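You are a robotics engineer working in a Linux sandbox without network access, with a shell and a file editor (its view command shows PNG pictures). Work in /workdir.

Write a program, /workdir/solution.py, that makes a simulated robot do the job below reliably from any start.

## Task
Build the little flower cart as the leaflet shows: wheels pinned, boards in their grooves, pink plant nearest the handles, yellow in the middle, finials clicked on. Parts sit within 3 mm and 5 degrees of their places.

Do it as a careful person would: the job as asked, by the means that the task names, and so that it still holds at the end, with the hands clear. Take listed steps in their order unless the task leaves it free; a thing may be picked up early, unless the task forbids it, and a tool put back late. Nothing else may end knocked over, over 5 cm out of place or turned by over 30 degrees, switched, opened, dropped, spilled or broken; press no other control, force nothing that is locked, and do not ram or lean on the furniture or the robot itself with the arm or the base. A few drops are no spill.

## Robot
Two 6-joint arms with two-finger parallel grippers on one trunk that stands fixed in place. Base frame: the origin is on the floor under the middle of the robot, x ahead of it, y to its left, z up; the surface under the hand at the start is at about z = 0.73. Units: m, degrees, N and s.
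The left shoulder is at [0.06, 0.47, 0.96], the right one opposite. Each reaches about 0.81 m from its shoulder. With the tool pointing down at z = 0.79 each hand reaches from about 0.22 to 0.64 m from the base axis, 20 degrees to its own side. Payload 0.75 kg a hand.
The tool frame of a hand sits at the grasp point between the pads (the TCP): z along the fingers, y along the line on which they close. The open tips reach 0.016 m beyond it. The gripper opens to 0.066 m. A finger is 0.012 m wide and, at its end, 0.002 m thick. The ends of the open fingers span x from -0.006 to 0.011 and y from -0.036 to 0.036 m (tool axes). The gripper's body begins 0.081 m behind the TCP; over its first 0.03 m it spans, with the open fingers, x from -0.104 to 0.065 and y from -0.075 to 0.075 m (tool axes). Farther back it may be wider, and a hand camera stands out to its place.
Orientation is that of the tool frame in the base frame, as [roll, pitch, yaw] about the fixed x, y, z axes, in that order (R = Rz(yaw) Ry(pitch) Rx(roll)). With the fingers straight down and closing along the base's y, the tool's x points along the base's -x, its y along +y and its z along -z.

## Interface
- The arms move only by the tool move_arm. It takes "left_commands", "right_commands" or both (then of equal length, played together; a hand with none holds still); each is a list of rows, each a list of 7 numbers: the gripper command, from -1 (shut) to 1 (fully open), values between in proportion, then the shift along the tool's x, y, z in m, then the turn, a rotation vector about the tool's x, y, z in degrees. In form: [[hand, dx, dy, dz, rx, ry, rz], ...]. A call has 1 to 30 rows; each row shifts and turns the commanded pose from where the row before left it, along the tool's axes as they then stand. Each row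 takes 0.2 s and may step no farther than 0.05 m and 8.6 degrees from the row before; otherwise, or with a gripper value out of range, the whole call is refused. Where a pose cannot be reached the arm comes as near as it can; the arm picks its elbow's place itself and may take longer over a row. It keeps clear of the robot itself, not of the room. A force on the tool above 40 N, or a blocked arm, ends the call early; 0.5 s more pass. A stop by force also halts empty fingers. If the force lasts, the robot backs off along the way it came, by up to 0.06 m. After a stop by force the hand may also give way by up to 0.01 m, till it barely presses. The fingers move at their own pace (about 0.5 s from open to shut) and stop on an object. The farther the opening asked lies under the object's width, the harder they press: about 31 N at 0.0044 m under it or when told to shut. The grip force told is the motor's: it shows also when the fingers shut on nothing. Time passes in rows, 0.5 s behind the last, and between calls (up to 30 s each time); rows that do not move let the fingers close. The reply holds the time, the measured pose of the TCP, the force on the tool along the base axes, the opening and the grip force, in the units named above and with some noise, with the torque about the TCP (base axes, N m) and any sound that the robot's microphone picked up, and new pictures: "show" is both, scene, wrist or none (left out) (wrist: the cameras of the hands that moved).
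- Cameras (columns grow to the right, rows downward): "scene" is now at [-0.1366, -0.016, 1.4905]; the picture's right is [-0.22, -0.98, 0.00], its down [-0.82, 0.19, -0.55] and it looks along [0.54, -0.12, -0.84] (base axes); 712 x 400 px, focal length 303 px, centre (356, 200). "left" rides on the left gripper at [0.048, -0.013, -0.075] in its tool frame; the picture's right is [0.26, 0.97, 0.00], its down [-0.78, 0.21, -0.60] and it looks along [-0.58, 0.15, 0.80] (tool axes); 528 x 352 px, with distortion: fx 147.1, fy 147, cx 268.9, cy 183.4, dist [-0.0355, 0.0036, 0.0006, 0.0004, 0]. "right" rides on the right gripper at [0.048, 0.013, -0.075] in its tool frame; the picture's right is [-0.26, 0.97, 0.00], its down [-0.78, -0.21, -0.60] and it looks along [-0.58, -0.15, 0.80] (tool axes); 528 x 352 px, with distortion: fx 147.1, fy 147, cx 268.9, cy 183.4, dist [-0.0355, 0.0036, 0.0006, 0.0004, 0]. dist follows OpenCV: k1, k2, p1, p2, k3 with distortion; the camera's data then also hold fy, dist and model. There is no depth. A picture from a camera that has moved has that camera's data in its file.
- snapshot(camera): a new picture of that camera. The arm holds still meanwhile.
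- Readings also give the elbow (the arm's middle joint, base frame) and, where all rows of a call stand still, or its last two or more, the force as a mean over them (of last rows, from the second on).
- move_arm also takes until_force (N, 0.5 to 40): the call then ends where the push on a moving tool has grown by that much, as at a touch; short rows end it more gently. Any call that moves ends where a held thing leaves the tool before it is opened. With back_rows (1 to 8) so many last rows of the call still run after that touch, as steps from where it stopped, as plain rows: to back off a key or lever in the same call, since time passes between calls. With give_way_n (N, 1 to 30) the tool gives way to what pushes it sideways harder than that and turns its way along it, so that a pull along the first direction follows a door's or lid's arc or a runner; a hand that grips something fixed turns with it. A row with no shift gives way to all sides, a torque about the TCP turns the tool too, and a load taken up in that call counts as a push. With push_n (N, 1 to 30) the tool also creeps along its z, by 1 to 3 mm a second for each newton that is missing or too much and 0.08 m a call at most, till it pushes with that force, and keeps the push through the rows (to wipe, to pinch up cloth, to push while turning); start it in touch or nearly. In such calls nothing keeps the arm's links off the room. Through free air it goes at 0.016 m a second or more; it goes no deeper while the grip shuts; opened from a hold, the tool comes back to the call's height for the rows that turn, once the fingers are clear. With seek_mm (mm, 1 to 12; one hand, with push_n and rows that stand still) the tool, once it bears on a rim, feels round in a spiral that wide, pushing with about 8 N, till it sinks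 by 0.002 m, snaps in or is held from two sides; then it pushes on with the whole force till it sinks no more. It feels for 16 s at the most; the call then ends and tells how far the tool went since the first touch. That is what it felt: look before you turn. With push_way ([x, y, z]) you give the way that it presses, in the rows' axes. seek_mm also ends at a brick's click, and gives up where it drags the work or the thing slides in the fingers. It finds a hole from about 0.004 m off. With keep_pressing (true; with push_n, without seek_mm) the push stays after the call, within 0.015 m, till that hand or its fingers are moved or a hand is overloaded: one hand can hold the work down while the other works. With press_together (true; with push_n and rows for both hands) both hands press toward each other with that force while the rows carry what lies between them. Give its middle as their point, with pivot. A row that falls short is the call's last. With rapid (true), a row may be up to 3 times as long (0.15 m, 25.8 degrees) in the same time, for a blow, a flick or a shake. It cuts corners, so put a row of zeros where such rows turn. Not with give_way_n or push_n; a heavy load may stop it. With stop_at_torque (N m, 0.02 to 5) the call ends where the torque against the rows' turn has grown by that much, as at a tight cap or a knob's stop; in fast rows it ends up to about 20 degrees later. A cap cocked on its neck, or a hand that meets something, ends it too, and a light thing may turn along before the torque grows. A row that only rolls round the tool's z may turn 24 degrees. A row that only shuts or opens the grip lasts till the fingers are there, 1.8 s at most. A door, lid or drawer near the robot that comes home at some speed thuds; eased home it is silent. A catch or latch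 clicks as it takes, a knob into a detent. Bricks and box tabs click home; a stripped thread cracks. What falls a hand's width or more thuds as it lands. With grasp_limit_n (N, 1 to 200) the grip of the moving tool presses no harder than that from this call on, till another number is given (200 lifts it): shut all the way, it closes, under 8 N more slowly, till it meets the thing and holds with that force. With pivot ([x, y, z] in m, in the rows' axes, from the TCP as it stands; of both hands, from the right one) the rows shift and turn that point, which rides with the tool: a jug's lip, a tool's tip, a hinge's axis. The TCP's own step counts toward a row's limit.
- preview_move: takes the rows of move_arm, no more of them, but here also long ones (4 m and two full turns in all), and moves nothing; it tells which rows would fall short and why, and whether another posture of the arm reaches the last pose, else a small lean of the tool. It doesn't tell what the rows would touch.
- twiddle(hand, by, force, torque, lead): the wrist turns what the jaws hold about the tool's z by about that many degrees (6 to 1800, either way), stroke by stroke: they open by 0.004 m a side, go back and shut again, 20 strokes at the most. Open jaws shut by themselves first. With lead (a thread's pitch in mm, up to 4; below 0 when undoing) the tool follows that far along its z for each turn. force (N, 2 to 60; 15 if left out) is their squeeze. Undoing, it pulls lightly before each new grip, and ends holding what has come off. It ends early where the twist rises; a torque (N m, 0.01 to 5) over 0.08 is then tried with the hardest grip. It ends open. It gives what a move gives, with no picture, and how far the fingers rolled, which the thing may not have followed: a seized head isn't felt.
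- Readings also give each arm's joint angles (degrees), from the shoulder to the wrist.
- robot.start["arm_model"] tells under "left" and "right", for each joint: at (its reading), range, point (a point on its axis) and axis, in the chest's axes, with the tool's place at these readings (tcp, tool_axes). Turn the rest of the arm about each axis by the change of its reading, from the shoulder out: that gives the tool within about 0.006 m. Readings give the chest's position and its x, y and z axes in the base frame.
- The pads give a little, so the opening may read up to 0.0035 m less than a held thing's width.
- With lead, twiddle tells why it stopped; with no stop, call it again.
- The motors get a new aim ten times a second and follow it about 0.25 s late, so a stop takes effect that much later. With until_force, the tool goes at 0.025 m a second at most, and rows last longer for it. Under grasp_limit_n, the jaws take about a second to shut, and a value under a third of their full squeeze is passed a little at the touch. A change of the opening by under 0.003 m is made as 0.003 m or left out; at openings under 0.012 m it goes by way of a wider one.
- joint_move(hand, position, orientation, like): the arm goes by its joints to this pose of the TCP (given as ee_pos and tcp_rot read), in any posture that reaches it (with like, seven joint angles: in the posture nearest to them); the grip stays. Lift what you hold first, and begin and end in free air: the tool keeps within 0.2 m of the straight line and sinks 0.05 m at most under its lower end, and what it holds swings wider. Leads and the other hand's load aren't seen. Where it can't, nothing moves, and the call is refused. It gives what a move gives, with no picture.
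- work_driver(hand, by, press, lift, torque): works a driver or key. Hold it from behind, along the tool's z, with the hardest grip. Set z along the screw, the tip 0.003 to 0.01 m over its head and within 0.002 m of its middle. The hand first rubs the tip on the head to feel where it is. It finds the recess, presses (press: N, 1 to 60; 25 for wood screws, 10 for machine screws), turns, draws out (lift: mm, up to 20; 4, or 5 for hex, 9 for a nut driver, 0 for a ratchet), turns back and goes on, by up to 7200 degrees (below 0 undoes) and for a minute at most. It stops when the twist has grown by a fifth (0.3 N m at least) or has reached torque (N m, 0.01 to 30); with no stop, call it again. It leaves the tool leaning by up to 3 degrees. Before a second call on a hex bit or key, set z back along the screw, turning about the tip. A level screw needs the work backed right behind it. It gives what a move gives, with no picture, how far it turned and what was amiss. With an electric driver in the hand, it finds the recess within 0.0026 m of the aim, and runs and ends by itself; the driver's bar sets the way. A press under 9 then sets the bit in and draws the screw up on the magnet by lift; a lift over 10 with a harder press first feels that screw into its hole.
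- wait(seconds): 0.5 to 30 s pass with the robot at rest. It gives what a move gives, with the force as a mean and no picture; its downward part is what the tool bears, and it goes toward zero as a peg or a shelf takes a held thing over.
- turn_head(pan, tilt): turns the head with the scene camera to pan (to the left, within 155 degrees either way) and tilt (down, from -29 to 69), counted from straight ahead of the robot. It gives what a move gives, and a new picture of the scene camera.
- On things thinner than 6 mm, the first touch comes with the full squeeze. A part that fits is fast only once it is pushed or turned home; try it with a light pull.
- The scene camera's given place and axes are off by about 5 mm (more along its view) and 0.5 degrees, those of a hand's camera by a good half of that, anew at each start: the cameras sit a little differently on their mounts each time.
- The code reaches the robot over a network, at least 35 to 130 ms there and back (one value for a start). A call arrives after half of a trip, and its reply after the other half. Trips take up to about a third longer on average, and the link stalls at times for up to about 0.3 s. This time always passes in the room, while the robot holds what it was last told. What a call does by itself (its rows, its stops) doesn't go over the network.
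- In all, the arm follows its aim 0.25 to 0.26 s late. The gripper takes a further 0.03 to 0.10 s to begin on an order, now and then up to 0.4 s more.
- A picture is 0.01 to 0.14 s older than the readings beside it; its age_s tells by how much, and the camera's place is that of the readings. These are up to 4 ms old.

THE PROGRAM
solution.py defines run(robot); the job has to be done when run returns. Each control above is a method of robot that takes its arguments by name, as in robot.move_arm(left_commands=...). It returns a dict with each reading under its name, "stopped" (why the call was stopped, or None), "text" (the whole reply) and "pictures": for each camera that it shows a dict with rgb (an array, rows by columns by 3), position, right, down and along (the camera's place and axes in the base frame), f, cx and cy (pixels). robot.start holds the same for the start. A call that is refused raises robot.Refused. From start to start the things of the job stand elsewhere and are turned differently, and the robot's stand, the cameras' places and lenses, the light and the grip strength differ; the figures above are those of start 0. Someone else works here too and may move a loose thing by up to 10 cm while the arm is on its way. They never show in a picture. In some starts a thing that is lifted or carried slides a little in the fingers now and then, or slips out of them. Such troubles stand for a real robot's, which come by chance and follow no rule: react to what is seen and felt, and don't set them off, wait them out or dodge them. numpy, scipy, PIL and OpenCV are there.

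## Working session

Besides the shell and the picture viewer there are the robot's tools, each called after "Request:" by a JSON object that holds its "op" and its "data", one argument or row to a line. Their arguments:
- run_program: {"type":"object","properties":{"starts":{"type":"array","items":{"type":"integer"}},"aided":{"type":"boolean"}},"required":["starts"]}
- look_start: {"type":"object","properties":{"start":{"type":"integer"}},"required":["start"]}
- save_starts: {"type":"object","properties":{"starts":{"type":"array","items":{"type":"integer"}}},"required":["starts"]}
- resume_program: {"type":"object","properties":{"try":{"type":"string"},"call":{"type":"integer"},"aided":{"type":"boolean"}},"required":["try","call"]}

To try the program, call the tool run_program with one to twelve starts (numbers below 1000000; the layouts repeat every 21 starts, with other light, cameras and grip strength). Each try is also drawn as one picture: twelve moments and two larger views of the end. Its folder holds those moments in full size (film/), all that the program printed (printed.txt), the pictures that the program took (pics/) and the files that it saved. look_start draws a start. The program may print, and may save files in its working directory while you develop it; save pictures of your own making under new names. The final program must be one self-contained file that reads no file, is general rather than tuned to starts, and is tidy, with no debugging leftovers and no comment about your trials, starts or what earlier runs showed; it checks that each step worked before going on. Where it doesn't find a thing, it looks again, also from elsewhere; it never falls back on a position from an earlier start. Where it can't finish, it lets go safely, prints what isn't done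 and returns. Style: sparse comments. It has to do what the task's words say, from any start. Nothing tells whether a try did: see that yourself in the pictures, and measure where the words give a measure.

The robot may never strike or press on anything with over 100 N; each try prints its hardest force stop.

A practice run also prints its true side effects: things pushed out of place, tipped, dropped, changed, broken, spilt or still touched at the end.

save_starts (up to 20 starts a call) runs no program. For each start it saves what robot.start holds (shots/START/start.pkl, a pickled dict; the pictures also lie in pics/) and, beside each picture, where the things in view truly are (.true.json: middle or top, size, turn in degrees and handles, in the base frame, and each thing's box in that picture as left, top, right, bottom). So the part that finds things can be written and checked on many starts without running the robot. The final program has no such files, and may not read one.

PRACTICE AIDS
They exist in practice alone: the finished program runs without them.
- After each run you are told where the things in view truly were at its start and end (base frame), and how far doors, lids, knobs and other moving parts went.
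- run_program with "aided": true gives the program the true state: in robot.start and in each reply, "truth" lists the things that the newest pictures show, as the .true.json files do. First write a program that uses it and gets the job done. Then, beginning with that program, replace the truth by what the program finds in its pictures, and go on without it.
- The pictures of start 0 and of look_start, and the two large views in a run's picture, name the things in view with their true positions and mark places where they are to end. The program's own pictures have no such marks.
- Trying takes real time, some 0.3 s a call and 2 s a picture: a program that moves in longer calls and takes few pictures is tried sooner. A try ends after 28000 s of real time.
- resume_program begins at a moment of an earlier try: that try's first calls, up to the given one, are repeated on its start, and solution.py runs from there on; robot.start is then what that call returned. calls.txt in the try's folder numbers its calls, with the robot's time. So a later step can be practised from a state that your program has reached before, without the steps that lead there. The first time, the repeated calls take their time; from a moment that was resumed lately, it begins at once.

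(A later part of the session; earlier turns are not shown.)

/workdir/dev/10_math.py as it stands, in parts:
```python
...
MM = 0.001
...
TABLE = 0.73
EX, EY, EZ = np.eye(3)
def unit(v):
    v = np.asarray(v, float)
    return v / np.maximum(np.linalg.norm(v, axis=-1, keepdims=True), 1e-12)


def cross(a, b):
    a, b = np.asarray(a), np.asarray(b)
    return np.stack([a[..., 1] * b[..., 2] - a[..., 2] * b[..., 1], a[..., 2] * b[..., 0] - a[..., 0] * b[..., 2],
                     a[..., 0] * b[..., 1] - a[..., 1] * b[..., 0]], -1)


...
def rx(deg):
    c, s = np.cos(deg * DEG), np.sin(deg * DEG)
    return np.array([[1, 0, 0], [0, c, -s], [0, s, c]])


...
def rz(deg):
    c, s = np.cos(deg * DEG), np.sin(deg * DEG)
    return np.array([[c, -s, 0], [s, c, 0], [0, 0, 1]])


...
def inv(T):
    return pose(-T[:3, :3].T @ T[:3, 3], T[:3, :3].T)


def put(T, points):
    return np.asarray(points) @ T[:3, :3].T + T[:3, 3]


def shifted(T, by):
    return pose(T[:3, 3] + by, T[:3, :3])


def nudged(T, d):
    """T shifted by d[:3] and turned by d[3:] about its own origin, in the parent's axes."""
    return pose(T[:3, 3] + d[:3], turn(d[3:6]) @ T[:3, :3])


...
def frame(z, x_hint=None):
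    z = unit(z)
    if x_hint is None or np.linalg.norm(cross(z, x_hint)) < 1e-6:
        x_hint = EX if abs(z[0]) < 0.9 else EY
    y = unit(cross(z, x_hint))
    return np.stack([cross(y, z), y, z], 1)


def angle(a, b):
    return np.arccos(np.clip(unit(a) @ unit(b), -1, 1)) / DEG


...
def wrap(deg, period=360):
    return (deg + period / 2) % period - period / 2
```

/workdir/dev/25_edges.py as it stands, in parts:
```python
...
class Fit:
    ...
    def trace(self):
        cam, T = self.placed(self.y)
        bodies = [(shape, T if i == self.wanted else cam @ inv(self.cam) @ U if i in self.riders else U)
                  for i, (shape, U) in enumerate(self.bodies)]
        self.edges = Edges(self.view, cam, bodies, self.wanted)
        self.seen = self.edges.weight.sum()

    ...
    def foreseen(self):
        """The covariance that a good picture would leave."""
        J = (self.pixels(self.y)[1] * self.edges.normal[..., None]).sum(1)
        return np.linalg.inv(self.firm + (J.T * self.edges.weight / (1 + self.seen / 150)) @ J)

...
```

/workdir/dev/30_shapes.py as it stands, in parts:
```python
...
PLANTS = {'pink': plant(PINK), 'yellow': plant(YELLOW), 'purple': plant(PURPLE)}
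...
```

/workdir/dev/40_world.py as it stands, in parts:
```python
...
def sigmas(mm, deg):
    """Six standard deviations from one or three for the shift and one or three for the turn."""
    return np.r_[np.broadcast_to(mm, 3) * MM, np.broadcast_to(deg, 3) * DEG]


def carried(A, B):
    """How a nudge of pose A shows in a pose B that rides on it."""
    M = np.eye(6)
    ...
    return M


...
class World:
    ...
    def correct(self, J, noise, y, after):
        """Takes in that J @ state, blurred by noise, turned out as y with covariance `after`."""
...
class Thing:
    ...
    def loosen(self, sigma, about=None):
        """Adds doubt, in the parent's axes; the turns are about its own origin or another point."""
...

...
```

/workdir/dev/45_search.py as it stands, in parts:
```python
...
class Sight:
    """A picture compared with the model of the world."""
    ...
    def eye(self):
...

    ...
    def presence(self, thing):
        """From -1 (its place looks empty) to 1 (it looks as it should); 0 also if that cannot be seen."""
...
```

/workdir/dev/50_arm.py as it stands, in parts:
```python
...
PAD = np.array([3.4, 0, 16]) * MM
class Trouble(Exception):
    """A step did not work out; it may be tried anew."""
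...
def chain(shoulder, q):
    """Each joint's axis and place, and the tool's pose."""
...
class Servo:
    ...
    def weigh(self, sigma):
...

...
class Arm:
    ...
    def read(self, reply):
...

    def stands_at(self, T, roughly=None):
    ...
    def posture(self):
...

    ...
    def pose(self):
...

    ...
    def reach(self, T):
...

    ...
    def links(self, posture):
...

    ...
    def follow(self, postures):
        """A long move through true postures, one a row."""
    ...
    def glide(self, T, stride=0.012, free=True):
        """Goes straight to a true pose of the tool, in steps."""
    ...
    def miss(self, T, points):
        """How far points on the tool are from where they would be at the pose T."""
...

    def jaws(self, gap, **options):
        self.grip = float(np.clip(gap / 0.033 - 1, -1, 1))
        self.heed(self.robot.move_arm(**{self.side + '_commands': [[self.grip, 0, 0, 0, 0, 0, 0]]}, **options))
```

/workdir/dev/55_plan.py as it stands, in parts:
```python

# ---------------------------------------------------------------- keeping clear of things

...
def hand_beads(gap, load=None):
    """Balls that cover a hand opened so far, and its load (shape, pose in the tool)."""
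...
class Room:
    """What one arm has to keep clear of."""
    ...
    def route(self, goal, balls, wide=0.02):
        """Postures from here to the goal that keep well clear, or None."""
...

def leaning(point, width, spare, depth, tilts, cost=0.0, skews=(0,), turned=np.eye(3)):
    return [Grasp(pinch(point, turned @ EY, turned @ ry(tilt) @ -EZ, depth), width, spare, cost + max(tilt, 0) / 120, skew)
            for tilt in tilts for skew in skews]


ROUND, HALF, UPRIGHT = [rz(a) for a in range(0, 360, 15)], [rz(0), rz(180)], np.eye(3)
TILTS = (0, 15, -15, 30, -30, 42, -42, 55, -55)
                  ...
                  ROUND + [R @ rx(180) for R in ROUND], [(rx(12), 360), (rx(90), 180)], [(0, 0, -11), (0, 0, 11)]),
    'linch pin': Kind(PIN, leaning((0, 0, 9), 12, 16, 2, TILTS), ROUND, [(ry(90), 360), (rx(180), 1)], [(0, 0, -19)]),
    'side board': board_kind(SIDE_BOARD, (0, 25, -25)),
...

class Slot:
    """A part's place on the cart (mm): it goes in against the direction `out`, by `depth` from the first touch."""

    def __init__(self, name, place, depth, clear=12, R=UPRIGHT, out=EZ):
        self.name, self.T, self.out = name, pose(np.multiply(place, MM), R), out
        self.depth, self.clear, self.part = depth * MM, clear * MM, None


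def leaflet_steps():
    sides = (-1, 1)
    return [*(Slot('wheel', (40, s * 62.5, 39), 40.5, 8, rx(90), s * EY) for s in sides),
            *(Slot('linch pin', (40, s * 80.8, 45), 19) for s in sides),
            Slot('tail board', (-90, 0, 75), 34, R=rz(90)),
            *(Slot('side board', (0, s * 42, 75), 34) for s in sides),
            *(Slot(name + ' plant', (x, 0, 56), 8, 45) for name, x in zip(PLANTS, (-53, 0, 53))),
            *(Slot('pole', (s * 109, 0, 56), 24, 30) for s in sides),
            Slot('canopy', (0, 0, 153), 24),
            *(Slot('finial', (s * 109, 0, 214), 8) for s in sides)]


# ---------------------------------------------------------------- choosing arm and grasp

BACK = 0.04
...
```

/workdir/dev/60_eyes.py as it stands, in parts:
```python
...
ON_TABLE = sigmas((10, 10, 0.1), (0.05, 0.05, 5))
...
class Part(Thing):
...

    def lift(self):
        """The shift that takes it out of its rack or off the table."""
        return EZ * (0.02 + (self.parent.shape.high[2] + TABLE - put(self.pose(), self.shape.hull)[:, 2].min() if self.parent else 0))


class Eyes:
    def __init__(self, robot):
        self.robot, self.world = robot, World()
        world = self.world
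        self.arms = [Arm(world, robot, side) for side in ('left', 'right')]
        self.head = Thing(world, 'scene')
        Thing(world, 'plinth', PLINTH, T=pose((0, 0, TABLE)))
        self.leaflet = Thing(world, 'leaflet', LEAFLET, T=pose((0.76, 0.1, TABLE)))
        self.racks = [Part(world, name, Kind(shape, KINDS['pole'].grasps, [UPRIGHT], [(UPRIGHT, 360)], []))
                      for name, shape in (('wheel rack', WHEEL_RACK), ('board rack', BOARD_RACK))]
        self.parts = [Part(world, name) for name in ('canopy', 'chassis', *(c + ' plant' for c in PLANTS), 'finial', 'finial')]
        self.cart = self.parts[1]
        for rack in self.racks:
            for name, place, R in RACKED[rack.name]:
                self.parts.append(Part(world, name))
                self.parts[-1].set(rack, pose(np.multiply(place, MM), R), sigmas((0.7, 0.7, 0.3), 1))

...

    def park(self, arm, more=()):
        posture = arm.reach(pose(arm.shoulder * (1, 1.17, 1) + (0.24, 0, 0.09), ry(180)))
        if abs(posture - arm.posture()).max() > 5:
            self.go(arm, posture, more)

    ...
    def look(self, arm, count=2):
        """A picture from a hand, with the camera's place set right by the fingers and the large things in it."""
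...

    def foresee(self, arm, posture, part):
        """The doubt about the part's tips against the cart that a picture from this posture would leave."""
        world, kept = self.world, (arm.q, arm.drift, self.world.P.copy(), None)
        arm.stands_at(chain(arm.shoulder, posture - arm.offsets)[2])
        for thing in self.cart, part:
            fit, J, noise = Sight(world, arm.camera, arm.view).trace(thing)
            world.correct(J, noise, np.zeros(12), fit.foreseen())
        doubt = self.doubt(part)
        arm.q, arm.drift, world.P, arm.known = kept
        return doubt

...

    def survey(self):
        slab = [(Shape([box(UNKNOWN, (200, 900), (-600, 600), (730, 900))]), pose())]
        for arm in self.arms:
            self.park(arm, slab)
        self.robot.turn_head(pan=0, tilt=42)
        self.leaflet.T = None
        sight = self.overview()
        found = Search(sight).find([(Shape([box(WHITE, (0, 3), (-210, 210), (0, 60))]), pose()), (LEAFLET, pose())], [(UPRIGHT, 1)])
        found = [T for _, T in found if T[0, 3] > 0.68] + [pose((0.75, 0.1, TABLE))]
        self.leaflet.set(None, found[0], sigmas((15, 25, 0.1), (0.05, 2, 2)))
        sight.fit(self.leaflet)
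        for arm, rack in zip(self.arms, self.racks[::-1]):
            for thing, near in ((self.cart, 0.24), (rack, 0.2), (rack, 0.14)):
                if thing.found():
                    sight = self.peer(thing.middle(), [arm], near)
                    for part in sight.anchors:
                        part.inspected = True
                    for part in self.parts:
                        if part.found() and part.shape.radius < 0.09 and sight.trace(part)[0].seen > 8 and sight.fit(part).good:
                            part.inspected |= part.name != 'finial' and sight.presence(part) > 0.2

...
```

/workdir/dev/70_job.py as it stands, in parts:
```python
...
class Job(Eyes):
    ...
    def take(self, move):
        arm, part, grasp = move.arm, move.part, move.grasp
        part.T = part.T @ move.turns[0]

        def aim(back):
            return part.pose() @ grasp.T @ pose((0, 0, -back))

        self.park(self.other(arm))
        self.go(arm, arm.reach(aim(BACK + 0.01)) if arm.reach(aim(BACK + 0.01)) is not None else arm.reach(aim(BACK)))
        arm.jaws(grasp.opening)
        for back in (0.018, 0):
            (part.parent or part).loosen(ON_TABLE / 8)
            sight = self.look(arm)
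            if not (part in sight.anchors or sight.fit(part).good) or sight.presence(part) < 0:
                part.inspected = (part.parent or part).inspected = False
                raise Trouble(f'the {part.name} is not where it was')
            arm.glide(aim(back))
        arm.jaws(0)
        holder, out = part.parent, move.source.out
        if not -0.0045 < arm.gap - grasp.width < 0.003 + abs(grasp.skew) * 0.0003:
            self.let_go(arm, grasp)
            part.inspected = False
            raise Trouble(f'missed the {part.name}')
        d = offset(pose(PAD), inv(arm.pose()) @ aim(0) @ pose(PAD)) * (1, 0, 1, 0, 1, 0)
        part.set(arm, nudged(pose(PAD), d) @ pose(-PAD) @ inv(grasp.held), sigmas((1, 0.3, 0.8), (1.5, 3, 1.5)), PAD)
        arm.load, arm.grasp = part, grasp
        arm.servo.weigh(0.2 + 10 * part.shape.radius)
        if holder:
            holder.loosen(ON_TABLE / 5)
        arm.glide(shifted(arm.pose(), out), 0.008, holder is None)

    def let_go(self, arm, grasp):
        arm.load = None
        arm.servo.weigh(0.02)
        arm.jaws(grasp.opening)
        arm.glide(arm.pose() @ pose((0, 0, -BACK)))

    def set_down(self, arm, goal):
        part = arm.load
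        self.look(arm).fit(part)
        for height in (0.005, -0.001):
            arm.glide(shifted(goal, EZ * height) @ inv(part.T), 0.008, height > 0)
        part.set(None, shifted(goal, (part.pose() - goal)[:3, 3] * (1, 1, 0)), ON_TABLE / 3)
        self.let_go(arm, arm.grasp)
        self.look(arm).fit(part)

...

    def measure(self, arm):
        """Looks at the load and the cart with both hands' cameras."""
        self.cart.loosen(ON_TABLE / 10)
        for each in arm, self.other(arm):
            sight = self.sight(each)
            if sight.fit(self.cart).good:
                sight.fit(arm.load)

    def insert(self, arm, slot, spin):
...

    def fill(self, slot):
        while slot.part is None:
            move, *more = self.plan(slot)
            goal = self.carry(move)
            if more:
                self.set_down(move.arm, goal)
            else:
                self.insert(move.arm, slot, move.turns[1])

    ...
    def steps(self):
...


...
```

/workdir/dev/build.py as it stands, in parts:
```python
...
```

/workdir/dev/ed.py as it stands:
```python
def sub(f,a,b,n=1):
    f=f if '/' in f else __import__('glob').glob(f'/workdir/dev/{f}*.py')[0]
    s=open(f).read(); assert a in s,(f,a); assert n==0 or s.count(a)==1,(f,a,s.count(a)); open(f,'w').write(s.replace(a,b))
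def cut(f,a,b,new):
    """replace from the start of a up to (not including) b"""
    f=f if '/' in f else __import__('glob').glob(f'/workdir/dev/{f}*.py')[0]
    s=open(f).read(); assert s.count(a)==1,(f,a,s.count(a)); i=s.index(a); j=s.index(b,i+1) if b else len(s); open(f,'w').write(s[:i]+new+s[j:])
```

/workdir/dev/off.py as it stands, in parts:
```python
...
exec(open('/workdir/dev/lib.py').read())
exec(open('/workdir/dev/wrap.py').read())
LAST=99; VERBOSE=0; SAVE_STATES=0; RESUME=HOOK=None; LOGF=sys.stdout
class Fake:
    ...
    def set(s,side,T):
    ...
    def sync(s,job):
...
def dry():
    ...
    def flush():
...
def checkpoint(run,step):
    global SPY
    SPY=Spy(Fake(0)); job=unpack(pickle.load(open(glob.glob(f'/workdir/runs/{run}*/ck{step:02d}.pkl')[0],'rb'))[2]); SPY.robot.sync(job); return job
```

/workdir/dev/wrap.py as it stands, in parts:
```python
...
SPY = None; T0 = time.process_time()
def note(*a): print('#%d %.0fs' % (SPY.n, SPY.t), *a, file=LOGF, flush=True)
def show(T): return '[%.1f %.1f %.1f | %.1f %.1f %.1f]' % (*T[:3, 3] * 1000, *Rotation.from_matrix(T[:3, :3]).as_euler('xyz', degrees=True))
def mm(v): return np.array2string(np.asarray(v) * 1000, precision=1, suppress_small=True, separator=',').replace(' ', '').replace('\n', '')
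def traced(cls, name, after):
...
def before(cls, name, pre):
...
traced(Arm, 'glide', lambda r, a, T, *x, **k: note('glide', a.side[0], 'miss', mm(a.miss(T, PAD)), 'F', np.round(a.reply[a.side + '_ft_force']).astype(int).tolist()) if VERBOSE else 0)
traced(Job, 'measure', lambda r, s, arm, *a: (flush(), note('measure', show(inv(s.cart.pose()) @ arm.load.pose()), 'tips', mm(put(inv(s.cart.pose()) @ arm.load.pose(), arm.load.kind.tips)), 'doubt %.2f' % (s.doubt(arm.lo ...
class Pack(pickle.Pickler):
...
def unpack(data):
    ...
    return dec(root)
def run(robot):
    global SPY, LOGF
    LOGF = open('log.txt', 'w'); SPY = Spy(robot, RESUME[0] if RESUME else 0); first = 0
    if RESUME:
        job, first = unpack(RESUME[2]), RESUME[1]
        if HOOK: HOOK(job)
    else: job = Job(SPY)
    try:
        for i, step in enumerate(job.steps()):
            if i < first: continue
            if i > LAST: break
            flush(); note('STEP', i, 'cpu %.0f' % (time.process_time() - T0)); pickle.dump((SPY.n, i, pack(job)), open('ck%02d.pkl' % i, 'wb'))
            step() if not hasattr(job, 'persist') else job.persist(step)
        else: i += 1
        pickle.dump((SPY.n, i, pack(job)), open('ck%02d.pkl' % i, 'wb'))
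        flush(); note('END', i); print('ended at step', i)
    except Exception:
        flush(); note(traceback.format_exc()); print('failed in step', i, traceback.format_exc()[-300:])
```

```bash
cd /workdir && cat > /tmp/e.py <<'EOF'
exec(open('/workdir/dev/ed.py').read())
cut('55','class Slot','# ------','''class Slot:
    """A part's place on the chassis (mm). It goes in against the direction `out`, by `depth` from the first touch,
    and finds its way in from `play` off; on its way there it keeps `clear` above that."""

    def __init__(self, name, place, depth, play, clear=12, R=UPRIGHT, out=EZ):
        self.name, self.T, self.out = name, pose(np.multiply(place, MM), R), out
        self.depth, self.play, self.clear, self.part = depth * MM, play * MM, clear * MM, None


def leaflet_steps():
    sides = (-1, 1)
    return [*(Slot('wheel', (40, s * 62.2, 39), 40.8, 3, 8, rx(90), s * EY) for s in sides),
            *(Slot('linch pin', (40, s * 80.8, 45), 19, 0.5) for s in sides),
            Slot('tail board', (-90, 0, 75), 34, 0.4, R=rz(90)),
            *(Slot('side board', (0, s * 42, 75), 34, 0.4) for s in sides),
            *(Slot(name + ' plant', (x, 0, 56), 8, 1.8, 45) for name, x in zip(PLANTS, (-53, 0, 53))),
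            *(Slot('pole', (s * 109, 0, 56), 24, 1.5, 30) for s in sides),
            Slot('canopy', (0, 0, 153), 24, 1.8),
            *(Slot('finial', (s * 109, 0, 214), 8, 1.4) for s in sides)]


''')
sub('55',"leaning((0, 0, 9), 12, 16, 2, TILTS), ROUND","leaning((0, 0, 9), 12, 16, 2, TILTS, blind=2), ROUND")
sub('55',"cost=0.0, skews=(0,), turned=np.eye(3)):\n","cost=0.0, skews=(0,), turned=np.eye(3), blind=0.25):\n    \"\"\"Pinches from above; `blind` is the cost of a tilt that puts the camera right over the part.\"\"\"\n")
sub('55',"cost + max(tilt, 0) / 120, skew)","cost + blind * max(1 - abs(tilt - 30) / 35, 0), skew)")
cut('60','    def foresee','    def survey','''    def foresee(self, arm, posture, things, measure):
        """What a measure of doubt would come to after a picture of the things from this posture."""
        world, kept = self.world, (arm.q, arm.drift, self.world.P.copy(), None)
        arm.stands_at(chain(arm.shoulder, posture - arm.offsets)[2])
        for thing in things:
            fit, J, noise = Sight(world, arm.camera, arm.view).trace(thing)
            world.correct(J, noise, np.zeros(12), fit.foreseen())
        doubt = measure()
        arm.q, arm.drift, world.P, arm.known = kept
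        return doubt

''')
cut('70','    def measure(','    def fill(','')
sub('70',"self.insert(move.arm, slot, move.turns[1])","Fitting(self, move.arm, slot, move.turns[1]).run()")
sub('70',"""        for height in (0.005, -0.001):
            arm.glide(shifted(goal, EZ * height) @ inv(part.T), 0.008, height > 0)
""","""        for height in (0.007, 0.004, 0.0015, -0.001):
            tool = shifted(goal, EZ * height) @ inv(part.T)
            arm.glide(tool, 0.008, height > 0.005)
            if arm.miss(tool, PAD)[2] < -0.002:
                break
""")
open('/workdir/dev/65_fit.py','w').write('''

# ---------------------------------------------------------------- putting a part into its place

class Fitting:
    """Brings the part that an arm holds into its slot. Places are told as shifts of the part's tips from home."""

    def __init__(self, job, arm, slot, spin):
        self.job, self.arm, self.slot, self.part, self.cart = job, arm, slot, arm.load, job.cart
        self.base = job.canopy if slot.name == 'finial' else job.cart
        self.home = slot.T @ spin
        if self.base is not job.cart:
            self.home = pose((np.sign(self.base.T[0, 0] * slot.T[0, 3]) * 0.109, 0, 0.061), self.base.T[:3, :3].T) @ spin
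        self.out, self.tips, self.cameras = slot.out, put(self.home, self.part.kind.tips), [arm]
        self.shifts = self.locate()

    def locate(self):
        return put(inv(self.base.pose()) @ self.part.pose(), self.part.kind.tips) - self.tips

    def across(self, shifts):
        return np.linalg.norm(shifts - (shifts @ self.out)[..., None] * self.out, axis=-1)

    def tool(self, shifts):
        shifts, span, middle = np.broadcast_to(shifts, self.tips.shape), self.tips[-1] - self.tips[0], self.tips.mean(0)
        d = np.r_[shifts.mean(0), cross(span, shifts[-1] - shifts[0]) / max(span @ span, 1e-9)]
        return self.base.pose() @ nudged(pose(middle), d) @ pose(-middle) @ self.home @ inv(self.part.T)

    def doubt(self):
        T, spread, out = self.part.pose(), self.part.doubt(self.base), self.base.pose()[:3, :3] @ self.out
        tips = [(np.eye(3) - 0.6 * np.outer(out, out)) @ carried(T, pose(p))[:3] for p in put(T, self.part.kind.tips)]
        return np.sqrt(np.mean([np.trace(M @ spread @ M.T) for M in tips]))

    def watch(self):
        """Brings the free hand to where its camera tells most."""
        job, arm, other = self.job, self.arm, self.job.other(self.arm)
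        tools = [self.tool(self.out * h) for h in (self.slot.depth, 0)] + [self.tool(0) @ pose((0, 0, -BACK))]
        moving = [(t.shape, T @ t.T) for t in (arm.palm, *arm.fingers) for T in tools]
        moving += [link for T in tools if arm.reach(T) is not None for link in arm.links(arm.reach(T))]
        target = put(self.base.pose(), self.tips.mean(0) + self.out * (self.slot.depth + 0.008))
        views = job.views(other, target, 0.1, 0.3, Room(other, more=moving), lambda ways: -2 * ways[:, 2])
        rated = [(job.foresee(other, q, (self.base, self.part), self.doubt) / 0.0001 + cost / 6, i) for i, (cost, q) in enumerate(views)]
        for _, i in sorted(rated):
            way = job.route(other, views[i][1])
            if way:
                other.follow(way)
                self.cameras.append(other)
                return

    def measure(self, touched=False):
        """Looks at the part and the cart. A touch may have shifted or tipped the cart and turned the part in the fingers."""
        self.cart.loosen(sigmas((2.5, 2.5, 0.5), (1.5, 0.7, 1.2)) if touched else ON_TABLE / 20)
        if touched:
            self.part.loosen(sigmas((0.5, 0.05, 0.5), (0.5, 2, 0.5)), PAD)
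        seen = set()
        for arm in self.cameras:
            sight = self.job.sight(arm)
            seen |= {thing for thing in dict.fromkeys((self.cart, self.base, self.part)) if sight.fit(thing).good}
        self.shifts = self.locate()
        if touched:
            self.cart.level()
        self.arm.check_hold()
        if self.base not in seen:
            raise Trouble('the cart is not where it was')

    def gates(self):
        """For each stage of the way in: the tips' shifts at the first touch, and the tips that touch."""
        mouth = np.tile(self.out * self.slot.depth, (len(self.tips), 1))
        if 'board' not in self.slot.name:
            return [(mouth, np.ones(len(mouth), bool))]
        along, lead = unit(self.tips[1] - self.tips[0]), 0.008 * self.out
        return [(mouth + 0.001 * along + [0 * lead, lead], np.array([True, False])),
                (mouth - 0.0004 * along - [lead, 0 * lead], np.array([False, True]))]

    def enter(self, mouth, leading):
        """Taps the leading tips at the opening, farther and farther off the aim, till they go in."""
        arm, slot = self.arm, self.slot
        for attempt in range(24):
            aside = rz(137.5 * attempt)[:2, 0] * slot.play * 0.6 * np.sqrt(attempt % 12)
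            goal = mouth + np.outer(leading, frame(self.out)[:, :2] @ aside)
            arm.glide(self.tool(goal + self.out * 0.004))
            self.measure()
            for again in range(6):
                for height in (0.004, 0.0027, 0.0014)[again == 0:]:
                    arm.glide(self.tool(goal + self.out * height))
                if self.across(self.locate() - goal)[leading].max() < max(slot.play / 2.5, 0.0003) * (1 + again / 4):
                    break
            for height in (-0.001, -0.004):
                arm.glide(self.tool(goal + self.out * height), free=False)
            self.measure(True)
            if ((self.shifts - mouth) @ self.out)[leading].max() < -0.002 and self.across(self.shifts - mouth)[leading].max() < 0.004:
                return
        raise Trouble(f'the {slot.name} does not go in')

    def push_home(self):
        slack, end = (0.0008, -0.0007) if self.slot.name == 'wheel' else (0.0018, 0.0004)
        for _ in range(8):
            height = (self.shifts @ self.out).max()
            if height < slack:
                return
            self.arm.glide(self.tool(self.out * max(height - 0.022, end)), 0.005, False)
            self.measure(True)
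        raise Trouble(f'the {self.slot.name} sticks')

    def release(self):
        job, part = self.job, self.part
        axial = (self.shifts @ self.out).mean() if self.slot.name == 'wheel' else 0
        part.set(self.base, shifted(self.home, self.out * axial), sigmas(0.8, 1.5))
        self.slot.part = part
        job.let_go(self.arm)
        self.cart.loosen(ON_TABLE / 5)
        for arm in self.cameras:
            sight = job.look(arm)
            sight.fit(part)
            sight.presence(part)
        self.shifts = self.locate()

    def run(self):
        self.part.loosen(sigmas((1, 0.05, 1), (0.3, 3, 0.3)), PAD)
        self.cart.loosen(ON_TABLE / 5)
        self.job.look(self.arm).fit(self.part)
        if self.doubt() > self.slot.play / 2.5:
            self.watch()
        self.measure()
        try:
            for gate in self.gates():
                self.enter(*gate)
            self.push_home()
        except Trouble:
            self.arm.glide(self.tool(self.out * (self.slot.depth + self.slot.clear)), 0.005, False)
            raise
        self.release()
''')
cut('60','    def go(','    def park','''    def route(self, arm, posture, more=()):
        load = arm.load and (arm.load.shape, arm.load.T)
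        return None if posture is None else Room(arm, more=more).route(posture, hand_beads(arm.gap, load))

    def go(self, arm, posture, more=()):
        way = self.route(arm, posture, more)
        if way is None:
            raise Trouble(f'no free way for the {arm.side} arm')
        arm.follow(way)

''')
sub('60',"self.cart = self.parts[1]","self.canopy, self.cart = self.parts[:2]")
sub('60',"    def lift(self):",'''    def level(self):
        """Takes it as standing flat on the table again."""
        d = np.r_[0, 0, TABLE - self.T[2, 3], cross(self.T[:3, 2], EZ)]
        self.set(None, nudged(self.T, d), ON_TABLE / 10)

    def lift(self):''')
sub('50',"    def jaws(",'''    def check_hold(self):
        if self.gap < min(self.grasp.width - 0.005, self.grasp.width / 2) or self.gap < self.grasp.width - 0.008:
            part, self.load = self.load, None
            part.parent = part.T = None
            self.servo.weigh(0.02)
            raise Trouble(f'the {part.name} slipped out')

    def jaws(''')
sub('70',"def let_go(self, arm, grasp):","def let_go(self, arm):")
sub('70',"        arm.jaws(grasp.opening)\n        arm.glide(arm.pose() @","        arm.jaws(arm.grasp.opening)\n        arm.glide(arm.pose() @")
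sub('70',"self.let_go(arm, grasp)","self.let_go(arm)")
sub('70',"self.let_go(arm, arm.grasp)","self.let_go(arm)")
sub('70',"        arm.jaws(0)\n","        arm.grasp = grasp\n        arm.jaws(0)\n")
sub('70',"arm.load, arm.grasp = part, grasp","arm.load = part")
sub('dev/wrap.py',"traced(Job, 'measure', lambda r, s, arm, *a: (flush(), note('measure', show(inv(s.cart.pose()) @ arm.load.pose()), 'tips', mm(put(inv(s.cart.pose()) @ arm.load.pose(), arm.load.kind.tips)), 'doubt %.2f' % (s.doubt(arm.load) * 1000))))",
"""traced(Fitting, 'measure', lambda r, s, t=False: (flush(), note('touch' if t else 'measure', mm(s.shifts - s.out * s.slot.depth), 'doubt %.2f' % (s.doubt() * 1000) if not t else '')))
traced(Fitting, 'release', lambda r, s: (flush(), note('RELEASED', s.slot.name, mm(s.shifts), show(s.part.T))))
traced(Fitting, 'watch', lambda r, s: note('watch', len(s.cameras), '%.0f' % (1000 * np.linalg.norm(s.cameras[-1].camera.pose()[:3, 3] - s.part.middle()))))
before(Part, 'level', lambda s: note('tipped', show(s.T)) if angle(s.T[:3, 2], EZ) > 0.7 else 0)""")
sub('dev/wrap.py',"        job, first = unpack(RESUME[2]), RESUME[1]\n","        job, first = unpack(RESUME[2]), RESUME[1]; upgrade(job)\n")
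sub('dev/wrap.py',"def run(robot):","""def upgrade(job):
    job.canopy = job.parts[0]; new = leaflet_steps()
    for a, b in zip(new, job.slots): a.part = b.part
    job.slots = new
def run(robot):""")
sub('dev/off.py',"SPY.robot.sync(job); return job","upgrade(job); SPY.robot.sync(job); return job")
EOF
python /tmp/e.py; cat > /tmp/a.py <<'EOF'
exec(open('/workdir/dev/off.py').read())
dry(); job=checkpoint('017',2); VERBOSE=0
import cProfile,pstats
def main():
    for i,s in enumerate(job.steps()):
        if i>=2:
            t=time.time(); note('STEP',i); s(); print('   cpu %.1f'%(time.time()-t))
main()
EOF
time python /tmp/a.py 2>&1 | grep -v "measure\|touch"
```

```text
#0 0s STEP 2
#0 0s TAKE wheel right cost 0.2 g0 skew 0 [604.7 -209.7 781.8 | 90.3 0.0 -112.5] tilt 15 0
#17 29s gap 8.0
<string>:25: UserWarning: Gimbal lock detected. Setting third angle to zero since it is not possible to uniquely determine all angles.
#60 66s RELEASED wheel [[0.,0.7,0.],[0.,0.7,0.]] [40.0 -61.5 39.0 | 90.0 -90.0 0.0]
   cpu 1.2
#60 66s STEP 3
#60 66s TAKE wheel right cost 0.7 g1 skew 8 [660.1 -232.4 781.9 | 90.6 -0.0 -112.3] tilt 17 15
#73 80s gap 8.0
#115 112s RELEASED wheel [[0.,-0.7,0.],[0.,-0.7,0.]] [40.0 61.5 39.0 | 90.0 -75.0 0.0]
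   cpu 0.9
#115 112s STEP 4
#115 112s TAKE linch pin right cost 0.6 g2 skew 0 [582.0 -265.3 757.0 | -0.0 0.0 -112.3] tilt 15 15
#129 127s gap 12.0
#143 152s watch 2 187
#177 170s RELEASED linch pin [[0.,0.,0.]] [40.0 -80.8 45.0 | 0.0 0.0 90.0]
   cpu 2.1
#177 170s STEP 5
#177 170s TAKE linch pin right cost 5.9 g5 skew 0 [637.6 -288.0 757.0 | -0.0 -0.1 -112.3] tilt 42 42
#195 198s gap 12.0
#209 223s watch 2 155
#243 241s RELEASED linch pin [[0.,0.,0.]] [40.0 80.8 45.0 | 0.0 0.0 45.0]
   cpu 2.4
#243 241s STEP 6
#243 241s TAKE tail board left cost 0.7 g0 skew 0 [575.6 294.5 755.0 | 0.1 0.1 -88.0] tilt 0 0
#260 266s gap 6.0
#273 290s watch 2 183
#334 324s RELEASED tail board [[0.,-0.,-0.],[0.,0.,-0.]] [-90.0 0.0 75.0 | 0.0 0.0 90.0]
   cpu 2.3
#334 324s STEP 7
#334 324s TAKE side board left cost 0.2 g0 skew 0 [475.8 290.9 755.0 | 0.7 -0.1 -88.0] tilt 1 0
#351 349s gap 6.0
#364 372s watch 2 211
#424 405s RELEASED side board [[0.,-0.,-0.],[0.,-0.,-0.]] [0.0 -42.0 75.0 | 0.0 0.0 0.0]
   cpu 2.5
#424 405s STEP 8
#424 405s TAKE side board left cost 0.2 g0 skew 0 [525.7 292.8 754.9 | -0.4 -0.0 -88.0] tilt 0 0
#440 429s gap 6.0
#455 463s watch 2 159
#515 496s RELEASED side board [[0.,0.,-0.],[0.,0.,-0.]] [0.0 42.0 75.0 | 0.0 0.0 0.0]
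   cpu 5.5
#515 496s STEP 9
#515 496s TAKE pink plant right cost 0.4 g2 skew 0 [390.8 -261.7 730.0 | 0.0 0.0 30.0] tilt 15 15
#532 525s gap 46.0
#544 546s watch 2 175
#580 566s RELEASED pink plant [[0.,0.,0.]] [-53.0 0.0 56.0 | 0.0 0.0 135.0]
   cpu 2.2
#580 566s STEP 10
#588 590s TAKE yellow plant right cost 0.1 g0 skew 0 [318.7 -337.5 730.0 | 0.0 0.0 0.0] tilt 0 0
#604 619s gap 46.0
#616 645s watch 2 191
#652 664s RELEASED yellow plant [[0.,0.,0.]] [0.0 0.0 56.0 | 0.0 0.0 150.0]
   cpu 10.2
#652 664s STEP 11
#652 664s TAKE purple plant right cost 0.0 g0 skew 0 [323.0 -194.5 730.0 | 0.0 0.0 0.1] tilt 0 0
#669 690s gap 46.0
#680 712s watch 2 202
#716 732s RELEASED purple plant [[0.,0.,0.]] [53.0 0.0 56.0 | 0.0 0.0 150.0]
   cpu 6.6
#716 732s STEP 12
#716 732s TAKE pole right cost 0.9 g4 skew 0 [563.0 -311.4 736.0 | -0.1 0.1 -112.3] tilt 30 30
#733 759s gap 10.0
#747 786s watch 2 168
#785 807s RELEASED pole [[0.,0.,0.]] [-109.0 0.0 56.0 | 0.0 0.0 150.0]
   cpu 2.0
#785 807s STEP 13
#785 807s TAKE pole right cost 0.2 g2 skew 0 [618.5 -334.2 736.0 | -0.2 0.1 -112.3] tilt 15 15
#802 836s gap 10.0
#817 865s watch 2 149
#855 886s RELEASED pole [[-0.,0.,0.]] [109.0 0.0 56.0 | 0.0 0.0 135.0]
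   cpu 2.0
#855 886s STEP 14
#855 886s TAKE canopy left cost 3.4 g166 skew -14 [671.7 180.6 730.0 | -0.0 -0.0 89.6] tilt 33 30
#872 917s gap 18.0
#884 942s watch 2 178
#919 960s RELEASED canopy [[0.,0.,0.],[0.,-0.,0.]] [0.0 0.0 153.0 | 0.0 0.0 0.0]
   cpu 3.6
#919 960s STEP 15
Traceback (most recent call last):
  File "/tmp/a.py", line 8, in <module>
    main()
    ~~~~^^
  File "/tmp/a.py", line 7, in main
    t=time.time(); note('STEP',i); s(); print('   cpu %.1f'%(time.time()-t))
                                   ~^^
  File "/workdir/dev/70_job.py", line 147, in fill
    move, *more = self.plan(slot)
                  ~~~~~~~~~^^^^^^
  File "/workdir/dev/70_job.py", line 138, in plan
    source, target = self.source(part), self.slot_site(part, slot)
                     ~~~~~~~~~~~^^^^^^
  File "/workdir/dev/70_job.py", line 11, in source
    return InHand(part.parent) if part.parent in self.arms else Site(part, part.pose(), part.lift(), True)
                                                                ~~~~^^^^^^^^^^^^^^^^^^^^^^^^^^^^^^^^^^^^^^
  File "/workdir/dev/55_plan.py", line 206, in __init__
    self.tools = T @ (part.kind.taking if taking else part.kind.holding)
                 ~~^~~~~~~~~~~~~~~~~~~~~~~~~~~~~~~~~~~~~~~~~~~~~~~~~~~~~
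ValueError: matmul: Input operand 0 does not have enough dimensions (has 0, gufunc core with signature (n?,k),(k,m?)->(n?,m?) requires 1)
real	0m45.203s
user	1m3.591s
sys	0m0.820s
```

```bash
cd /workdir && python dev/build.py resume=017:2 last=14 verbose=1
```

```text
/workdir/runs/017_start1/ck02.pkl call 123
```

Request:
{"op": "resume_program", "data": {
  "try": "017_start1",
  "call": 123,
  "aided": true
}}

```text
start 1: the program ran to its end; ended at 498 s after 248 calls; force stops 0; side effects: none; picture: runs/019_start1/film.png
truly, at the start (base frame, m): cart chassis middle [0.512, 0.028, 0.777], turned -90.0 degrees; side board middle [0.473, 0.294, 0.755], turned -88.0 degrees; side board middle [0.523, 0.296, 0.755], turned -88.0 degrees; tail board middle [0.573, 0.298, 0.755], turned -88.0 degrees; cart wheel middle [0.606, -0.206, 0.782], turned -112.0 degrees; canopy pole middle [0.565, -0.308, 0.813], turned -112.0 degrees; cart wheel middle [0.662, -0.229, 0.782], turned -112.0 degrees; canopy pole middle [0.62, -0.331, 0.813], turned -112.0 degrees; striped canopy middle [0.67, 0.185, 0.754], turned -90.0 degrees; pink potted plant middle [0.362, -0.104, 0.766], turned 44.0 degrees; yellow potted plant middle [0.32, -0.336, 0.766], turned 90.0 degrees; purple potted plant middle [0.324, -0.193, 0.766], turned -1.0 degrees; ball finial middle [0.388, 0.384, 0.739], turned 123.0 degrees
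truly, at the end (base frame, m): cart chassis middle [0.347, 0.021, 0.777], turned -89.0 degrees; side board middle [0.473, 0.294, 0.755], turned -88.0 degrees; side board middle [0.523, 0.296, 0.755], turned -88.0 degrees; tail board middle [0.573, 0.298, 0.755], turned -88.0 degrees; cart wheel middle [0.286, -0.041, 0.768], turned -89.0 degrees; linch pin middle [0.267, -0.041, 0.774], turned -45.0 degrees; canopy pole middle [0.565, -0.308, 0.813], turned -113.0 degrees; cart wheel middle [0.41, -0.04, 0.768], turned -89.0 degrees; linch pin middle [0.64, -0.285, 0.756], turned -113.0 degrees; canopy pole middle [0.621, -0.331, 0.813], turned -113.0 degrees; striped canopy middle [0.67, 0.185, 0.754], turned -90.0 degrees; pink potted plant middle [0.392, -0.26, 0.766], turned 28.0 degrees; yellow potted plant middle [0.32, -0.336, 0.766], turned 90.0 degrees; purple potted plant middle [0.324, -0.193, 0.766], turned -1.0 degrees; ball finial middle [0.388, 0.384, 0.739], turned 123.0 degrees; flower dish middle [0.475, -0.55, 0.738], turned -90.0 degrees
trouble: no hand can get at it
trouble: no hand can get at it
trouble: no hand can get at it
trouble: no hand can get at it
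trouble: no hand can get at it
trouble: no hand can get at it
trouble: no hand can get at it
failed in step 5 ):
  File "solution.py", line 2053, in run
    step() if not hasattr(job, 'persist') else job.persist(step)
                                               ~~~~~~~~~~~^^^^^^
  File "solution.py", line 1927, in persist
    raise Trouble('it keeps going wrong')
<run_path>.Trouble: it keeps going wrong
```

```bash
cd /workdir; grep -v glide runs/019_start1/log.txt | cut -c1-170 | head -230
```

```text
#123 0s STEP 2 cpu 0
#123 0s TAKE wheel right cost 0.2 g0 skew 0 [604.7 -209.7 781.8 | 90.3 0.0 -112.5] tilt 15 0
  @132 right: finger 0.92/52 finger 0.93/50 chassi 0.84/239~2.5 wheel 0.96/72~0.5 wheel 0.80/50~0.1 (wheel 0.76)
#144 230s gap 7.3
  @140 right: finger 0.93/50 finger 0.90/51 chassi 0.83/179~0.5 wheel 0.95/66~0.2 wheel 0.72/64~0.1 (wheel 0.66)
#158 257s watch 2 260
  @155 right: chassi 0.82/394~1.6 canopy 0.96/78~0.8 wheel 0.74/58~0.5
  @160 right: chassi 0.82/394~0.2 wheel 0.77/58~0.1
  @162 left: chassi 0.81/442~1.0 wheel 0.48/86~0.3
#162 259s measure [[-4.9,-6.5,-1.2],[-5.2,-6.5,-1.4]] doubt 0.80
  @165 right: chassi 0.83/382~0.1 wheel 0.70/56~0.1
  @167 left: chassi 0.85/446~0.2 wheel 0.46/83~0.1
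#167 263s measure [[0.5,-3.,-0.1],[0.5,-3.,-0.1]] doubt 0.66
  @173 right: chassi 0.81/378~0.2 wheel 0.73/58~0.1
  @175 left: chassi 0.78/438~0.2 wheel 0.43/74~0.1
#175 268s touch [[-0.3,3.7,-0.2],[-0.4,3.7,-0.2]] 
  @182 right: chassi 0.80/410~0.3 wheel 0.83/60~0.0
  @184 left: chassi 0.76/427~0.2 wheel 0.69/49~0.1
#184 275s touch [[0.3,26.1,0.4],[0.3,26.1,0.3]] 
  @190 right: chassi 0.83/427~0.4 wheel 0.77/57~0.1
  @192 left: chassi 0.76/432~0.2 wheel 0.63/33~0.1
#192 281s touch [[-0.2,41.5,0.1],[-0.2,41.5,0.]] 
  @200 right: finger 0.96/49 finger 1.00/48 chassi 0.87/461~0.2 canopy 0.91/26~0.2 wheel 0.75/57~0.2 (wheel 0.58)
  @202 left: finger 0.44/24 finger 0.53/43 chassi 0.79/433~0.2 wheel 0.88/36~1.6 wheel 0.45/40~0.0 (wheel 0.28)
#202 289s RELEASED wheel [[0.2,0.6,0.],[0.1,0.6,-0.1]] [40.1 -61.6 39.0 | 180.0 -89.6 -90.2]
#202 289s STEP 3 cpu 5
#202 289s TAKE wheel right cost 0.7 g1 skew 8 [659.6 -232.4 781.9 | 90.6 0.0 -112.5] tilt 17 0
  @210 right: finger 0.88/52 finger 0.96/53 wheel 0.97/76~1.2 chassi 0.85/51~1.4 wheel 0.58/59~0.1 (wheel 0.75)
#218 314s gap 7.3
  @215 right: finger 0.90/52 finger 0.98/50 wheel 0.97/69~0.2 wheel 0.41/90~0.1 (wheel 0.65)
#232 339s watch 2 190
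  @229 right: chassi 0.78/444~0.8 board 1.00/20~0.4 wheel 0.59/61~2.0
  @234 right: chassi 0.74/440~0.5 wheel 0.63/62~0.2
  @236 left: chassi 0.50/147~2.8 wheel 0.46/79~0.4
#236 341s measure [[-2.3,7.4,-1.9],[-2.4,7.4,-1.3]] doubt 0.87
  @240 right: chassi 0.71/455~0.4 wheel 0.59/63~0.1
  @242 left: chassi 0.51/142~0.2 wheel 0.41/86~0.2
#242 345s measure [[-1.1,4.9,1.1],[-1.1,4.9,1.]] doubt 0.74
  @248 right: chassi 0.74/463~0.3 wheel 0.62/61~0.0
  @250 left: chassi 0.51/136~0.3 wheel 0.43/87~0.2
#250 351s touch [[0.2,-3.5,0.8],[0.2,-3.5,0.7]] 
  @257 right: chassi 0.76/351~0.4 wheel 0.58/58~0.1
  @259 left: chassi 0.52/108~0.5 !wheel 0.39/91~0.3
#259 358s touch [[-0.,-24.9,0.7],[0.,-24.9,0.5]] 
  @265 right: chassi 0.76/297~0.4 wheel 0.55/60~0.1
  @267 left: chassi 0.47/112~0.4 !wheel 0.33/77~0.4
#267 364s touch [[0.1,-40.6,0.6],[0.2,-40.6,0.6]] 
  @275 right: finger 1.00/47 finger 0.76/46 chassi 0.84/335~0.3 wheel 1.00/23~1.8 wheel 0.75/52~0.3 (wheel 0.57)
  @277 left: finger 0.85/41 finger 0.59/55 chassi 0.46/126~0.3 wheel 0.77/73~0.9 !wheel 0.37/78~0.5 (wheel 0.36)
#277 371s RELEASED wheel [[0.2,0.3,0.],[0.1,0.3,-0.1]] [40.2 62.5 39.0 | -180.0 -89.7 -90.1]
#277 371s STEP 4 cpu 9
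#277 371s TAKE linch pin right cost 0.6 g2 skew 0 [584.1 -266.9 757.0 | -0.0 0.0 -113.1] tilt 15 15
  @286 right: finger 0.99/46 finger 0.99/51 wheel 0.96/138~0.5 linch 0.78/20~0.0 (linch 0.52)
#297 402s gap 10.5
  @293 right: finger 1.00/52 finger 1.00/52 wheel 0.96/162~0.2 linch 0.75/24~0.1 (linch 0.54)
#313 429s watch 2 190
  @310 right: chassi 0.84/378~0.9 canopy 0.97/35~0.3 !linch 0.33/25~0.2
  @315 right: chassi 0.73/328~0.2 linch 0.42/25~0.2
  @317 left: chassi 0.80/403~1.6 !linch 0.24/11~0.1
#317 431s measure [[2.3,-1.1,8.3]] doubt 2.03
  @320 right: chassi 0.72/312~0.0 !linch 0.28/23~0.1
  @322 left: chassi 0.79/401~0.2 linch 0.47/10~0.1
#322 435s measure [[1.3,-0.8,2.4]] doubt 1.70
  @332 right: chassi 0.74/311~0.1 !linch 0.13/17~0.1
  @334 left: chassi 0.80/396~0.3 linch 0.74/9~0.1
#334 444s touch [[1.,-0.2,-5.5]] 
  @339 right: chassi 0.74/289~0.4 linch 0.60/17~0.1
  @341 left: chassi 0.78/390~0.4 linch 0.42/13~0.0
#341 449s touch [[0.1,0.,-19.2]] 
  @350 right: finger 0.97/47 finger 0.86/47 chassi 0.80/267~0.2 linch 0.60/17~0.3 (linch 0.46)
  @352 left: finger 0.76/11 finger 0.70/59 chassi 0.77/390~0.2 wheel 0.84/71~0.5 linch 0.43/18~0.1 (linch 0.39)
#352 458s RELEASED linch pin [[0.2,-0.,0.]] [40.2 -80.9 45.0 | 0.1 -0.1 90.0]
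#352 458s STEP 5 cpu 13
#352 458s RECOVER no hand can get at it
#366 488s find finial [651.7 410.5 738.6 | 0.0 81.0 134.5]
  @366 scene: (wheel 0.72) (board 0.62) (canopy 0.59) (chassi 0.70) (pink 0.62) (yellow 0.52) (purple 0.53) (finial 0.32) finial 1.00/13~2.2 (finial 0.18)
#366 488s RECOVER no hand can get at it
  @367 scene: (wheel 0.72) (board 0.62) (canopy 0.59) (chassi 0.71) (pink 0.62) (yellow 0.51) (purple 0.54) (finial 0.33) (finial 0.18)
#367 488s RECOVER no hand can get at it
  @368 scene: (wheel 0.72) (board 0.62) (canopy 0.60) (chassi 0.71) (pink 0.62) (yellow 0.51) (purple 0.53) (finial 0.32) (finial 0.17)
#368 488s RECOVER no hand can get at it
  @369 scene: (wheel 0.72) (board 0.62) (canopy 0.59) (chassi 0.70) (pink 0.62) (yellow 0.52) (purple 0.54) (finial 0.33) (finial 0.17)
#369 488s RECOVER no hand can get at it
  @370 scene: (wheel 0.72) (board 0.62) (canopy 0.60) (chassi 0.70) (pink 0.62) (yellow 0.51) (purple 0.53) (finial 0.33) (finial 0.15)
#370 488s RECOVER no hand can get at it
  @371 scene: (wheel 0.72) (board 0.62) (canopy 0.59) (chassi 0.70) (pink 0.63) (yellow 0.51) (purple 0.54) (finial 0.33) (finial 0.17)
#371 488s Traceback (most recent call last):
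  File "solution.py", line 2053, in run
    step() if not hasattr(job, 'persist') else job.persist(step)
                                               ~~~~~~~~~~~^^^^^^
  File "solution.py", line 1927, in persist
    raise Trouble('it keeps going wrong')
<run_path>.Trouble: it keeps going wrong
```

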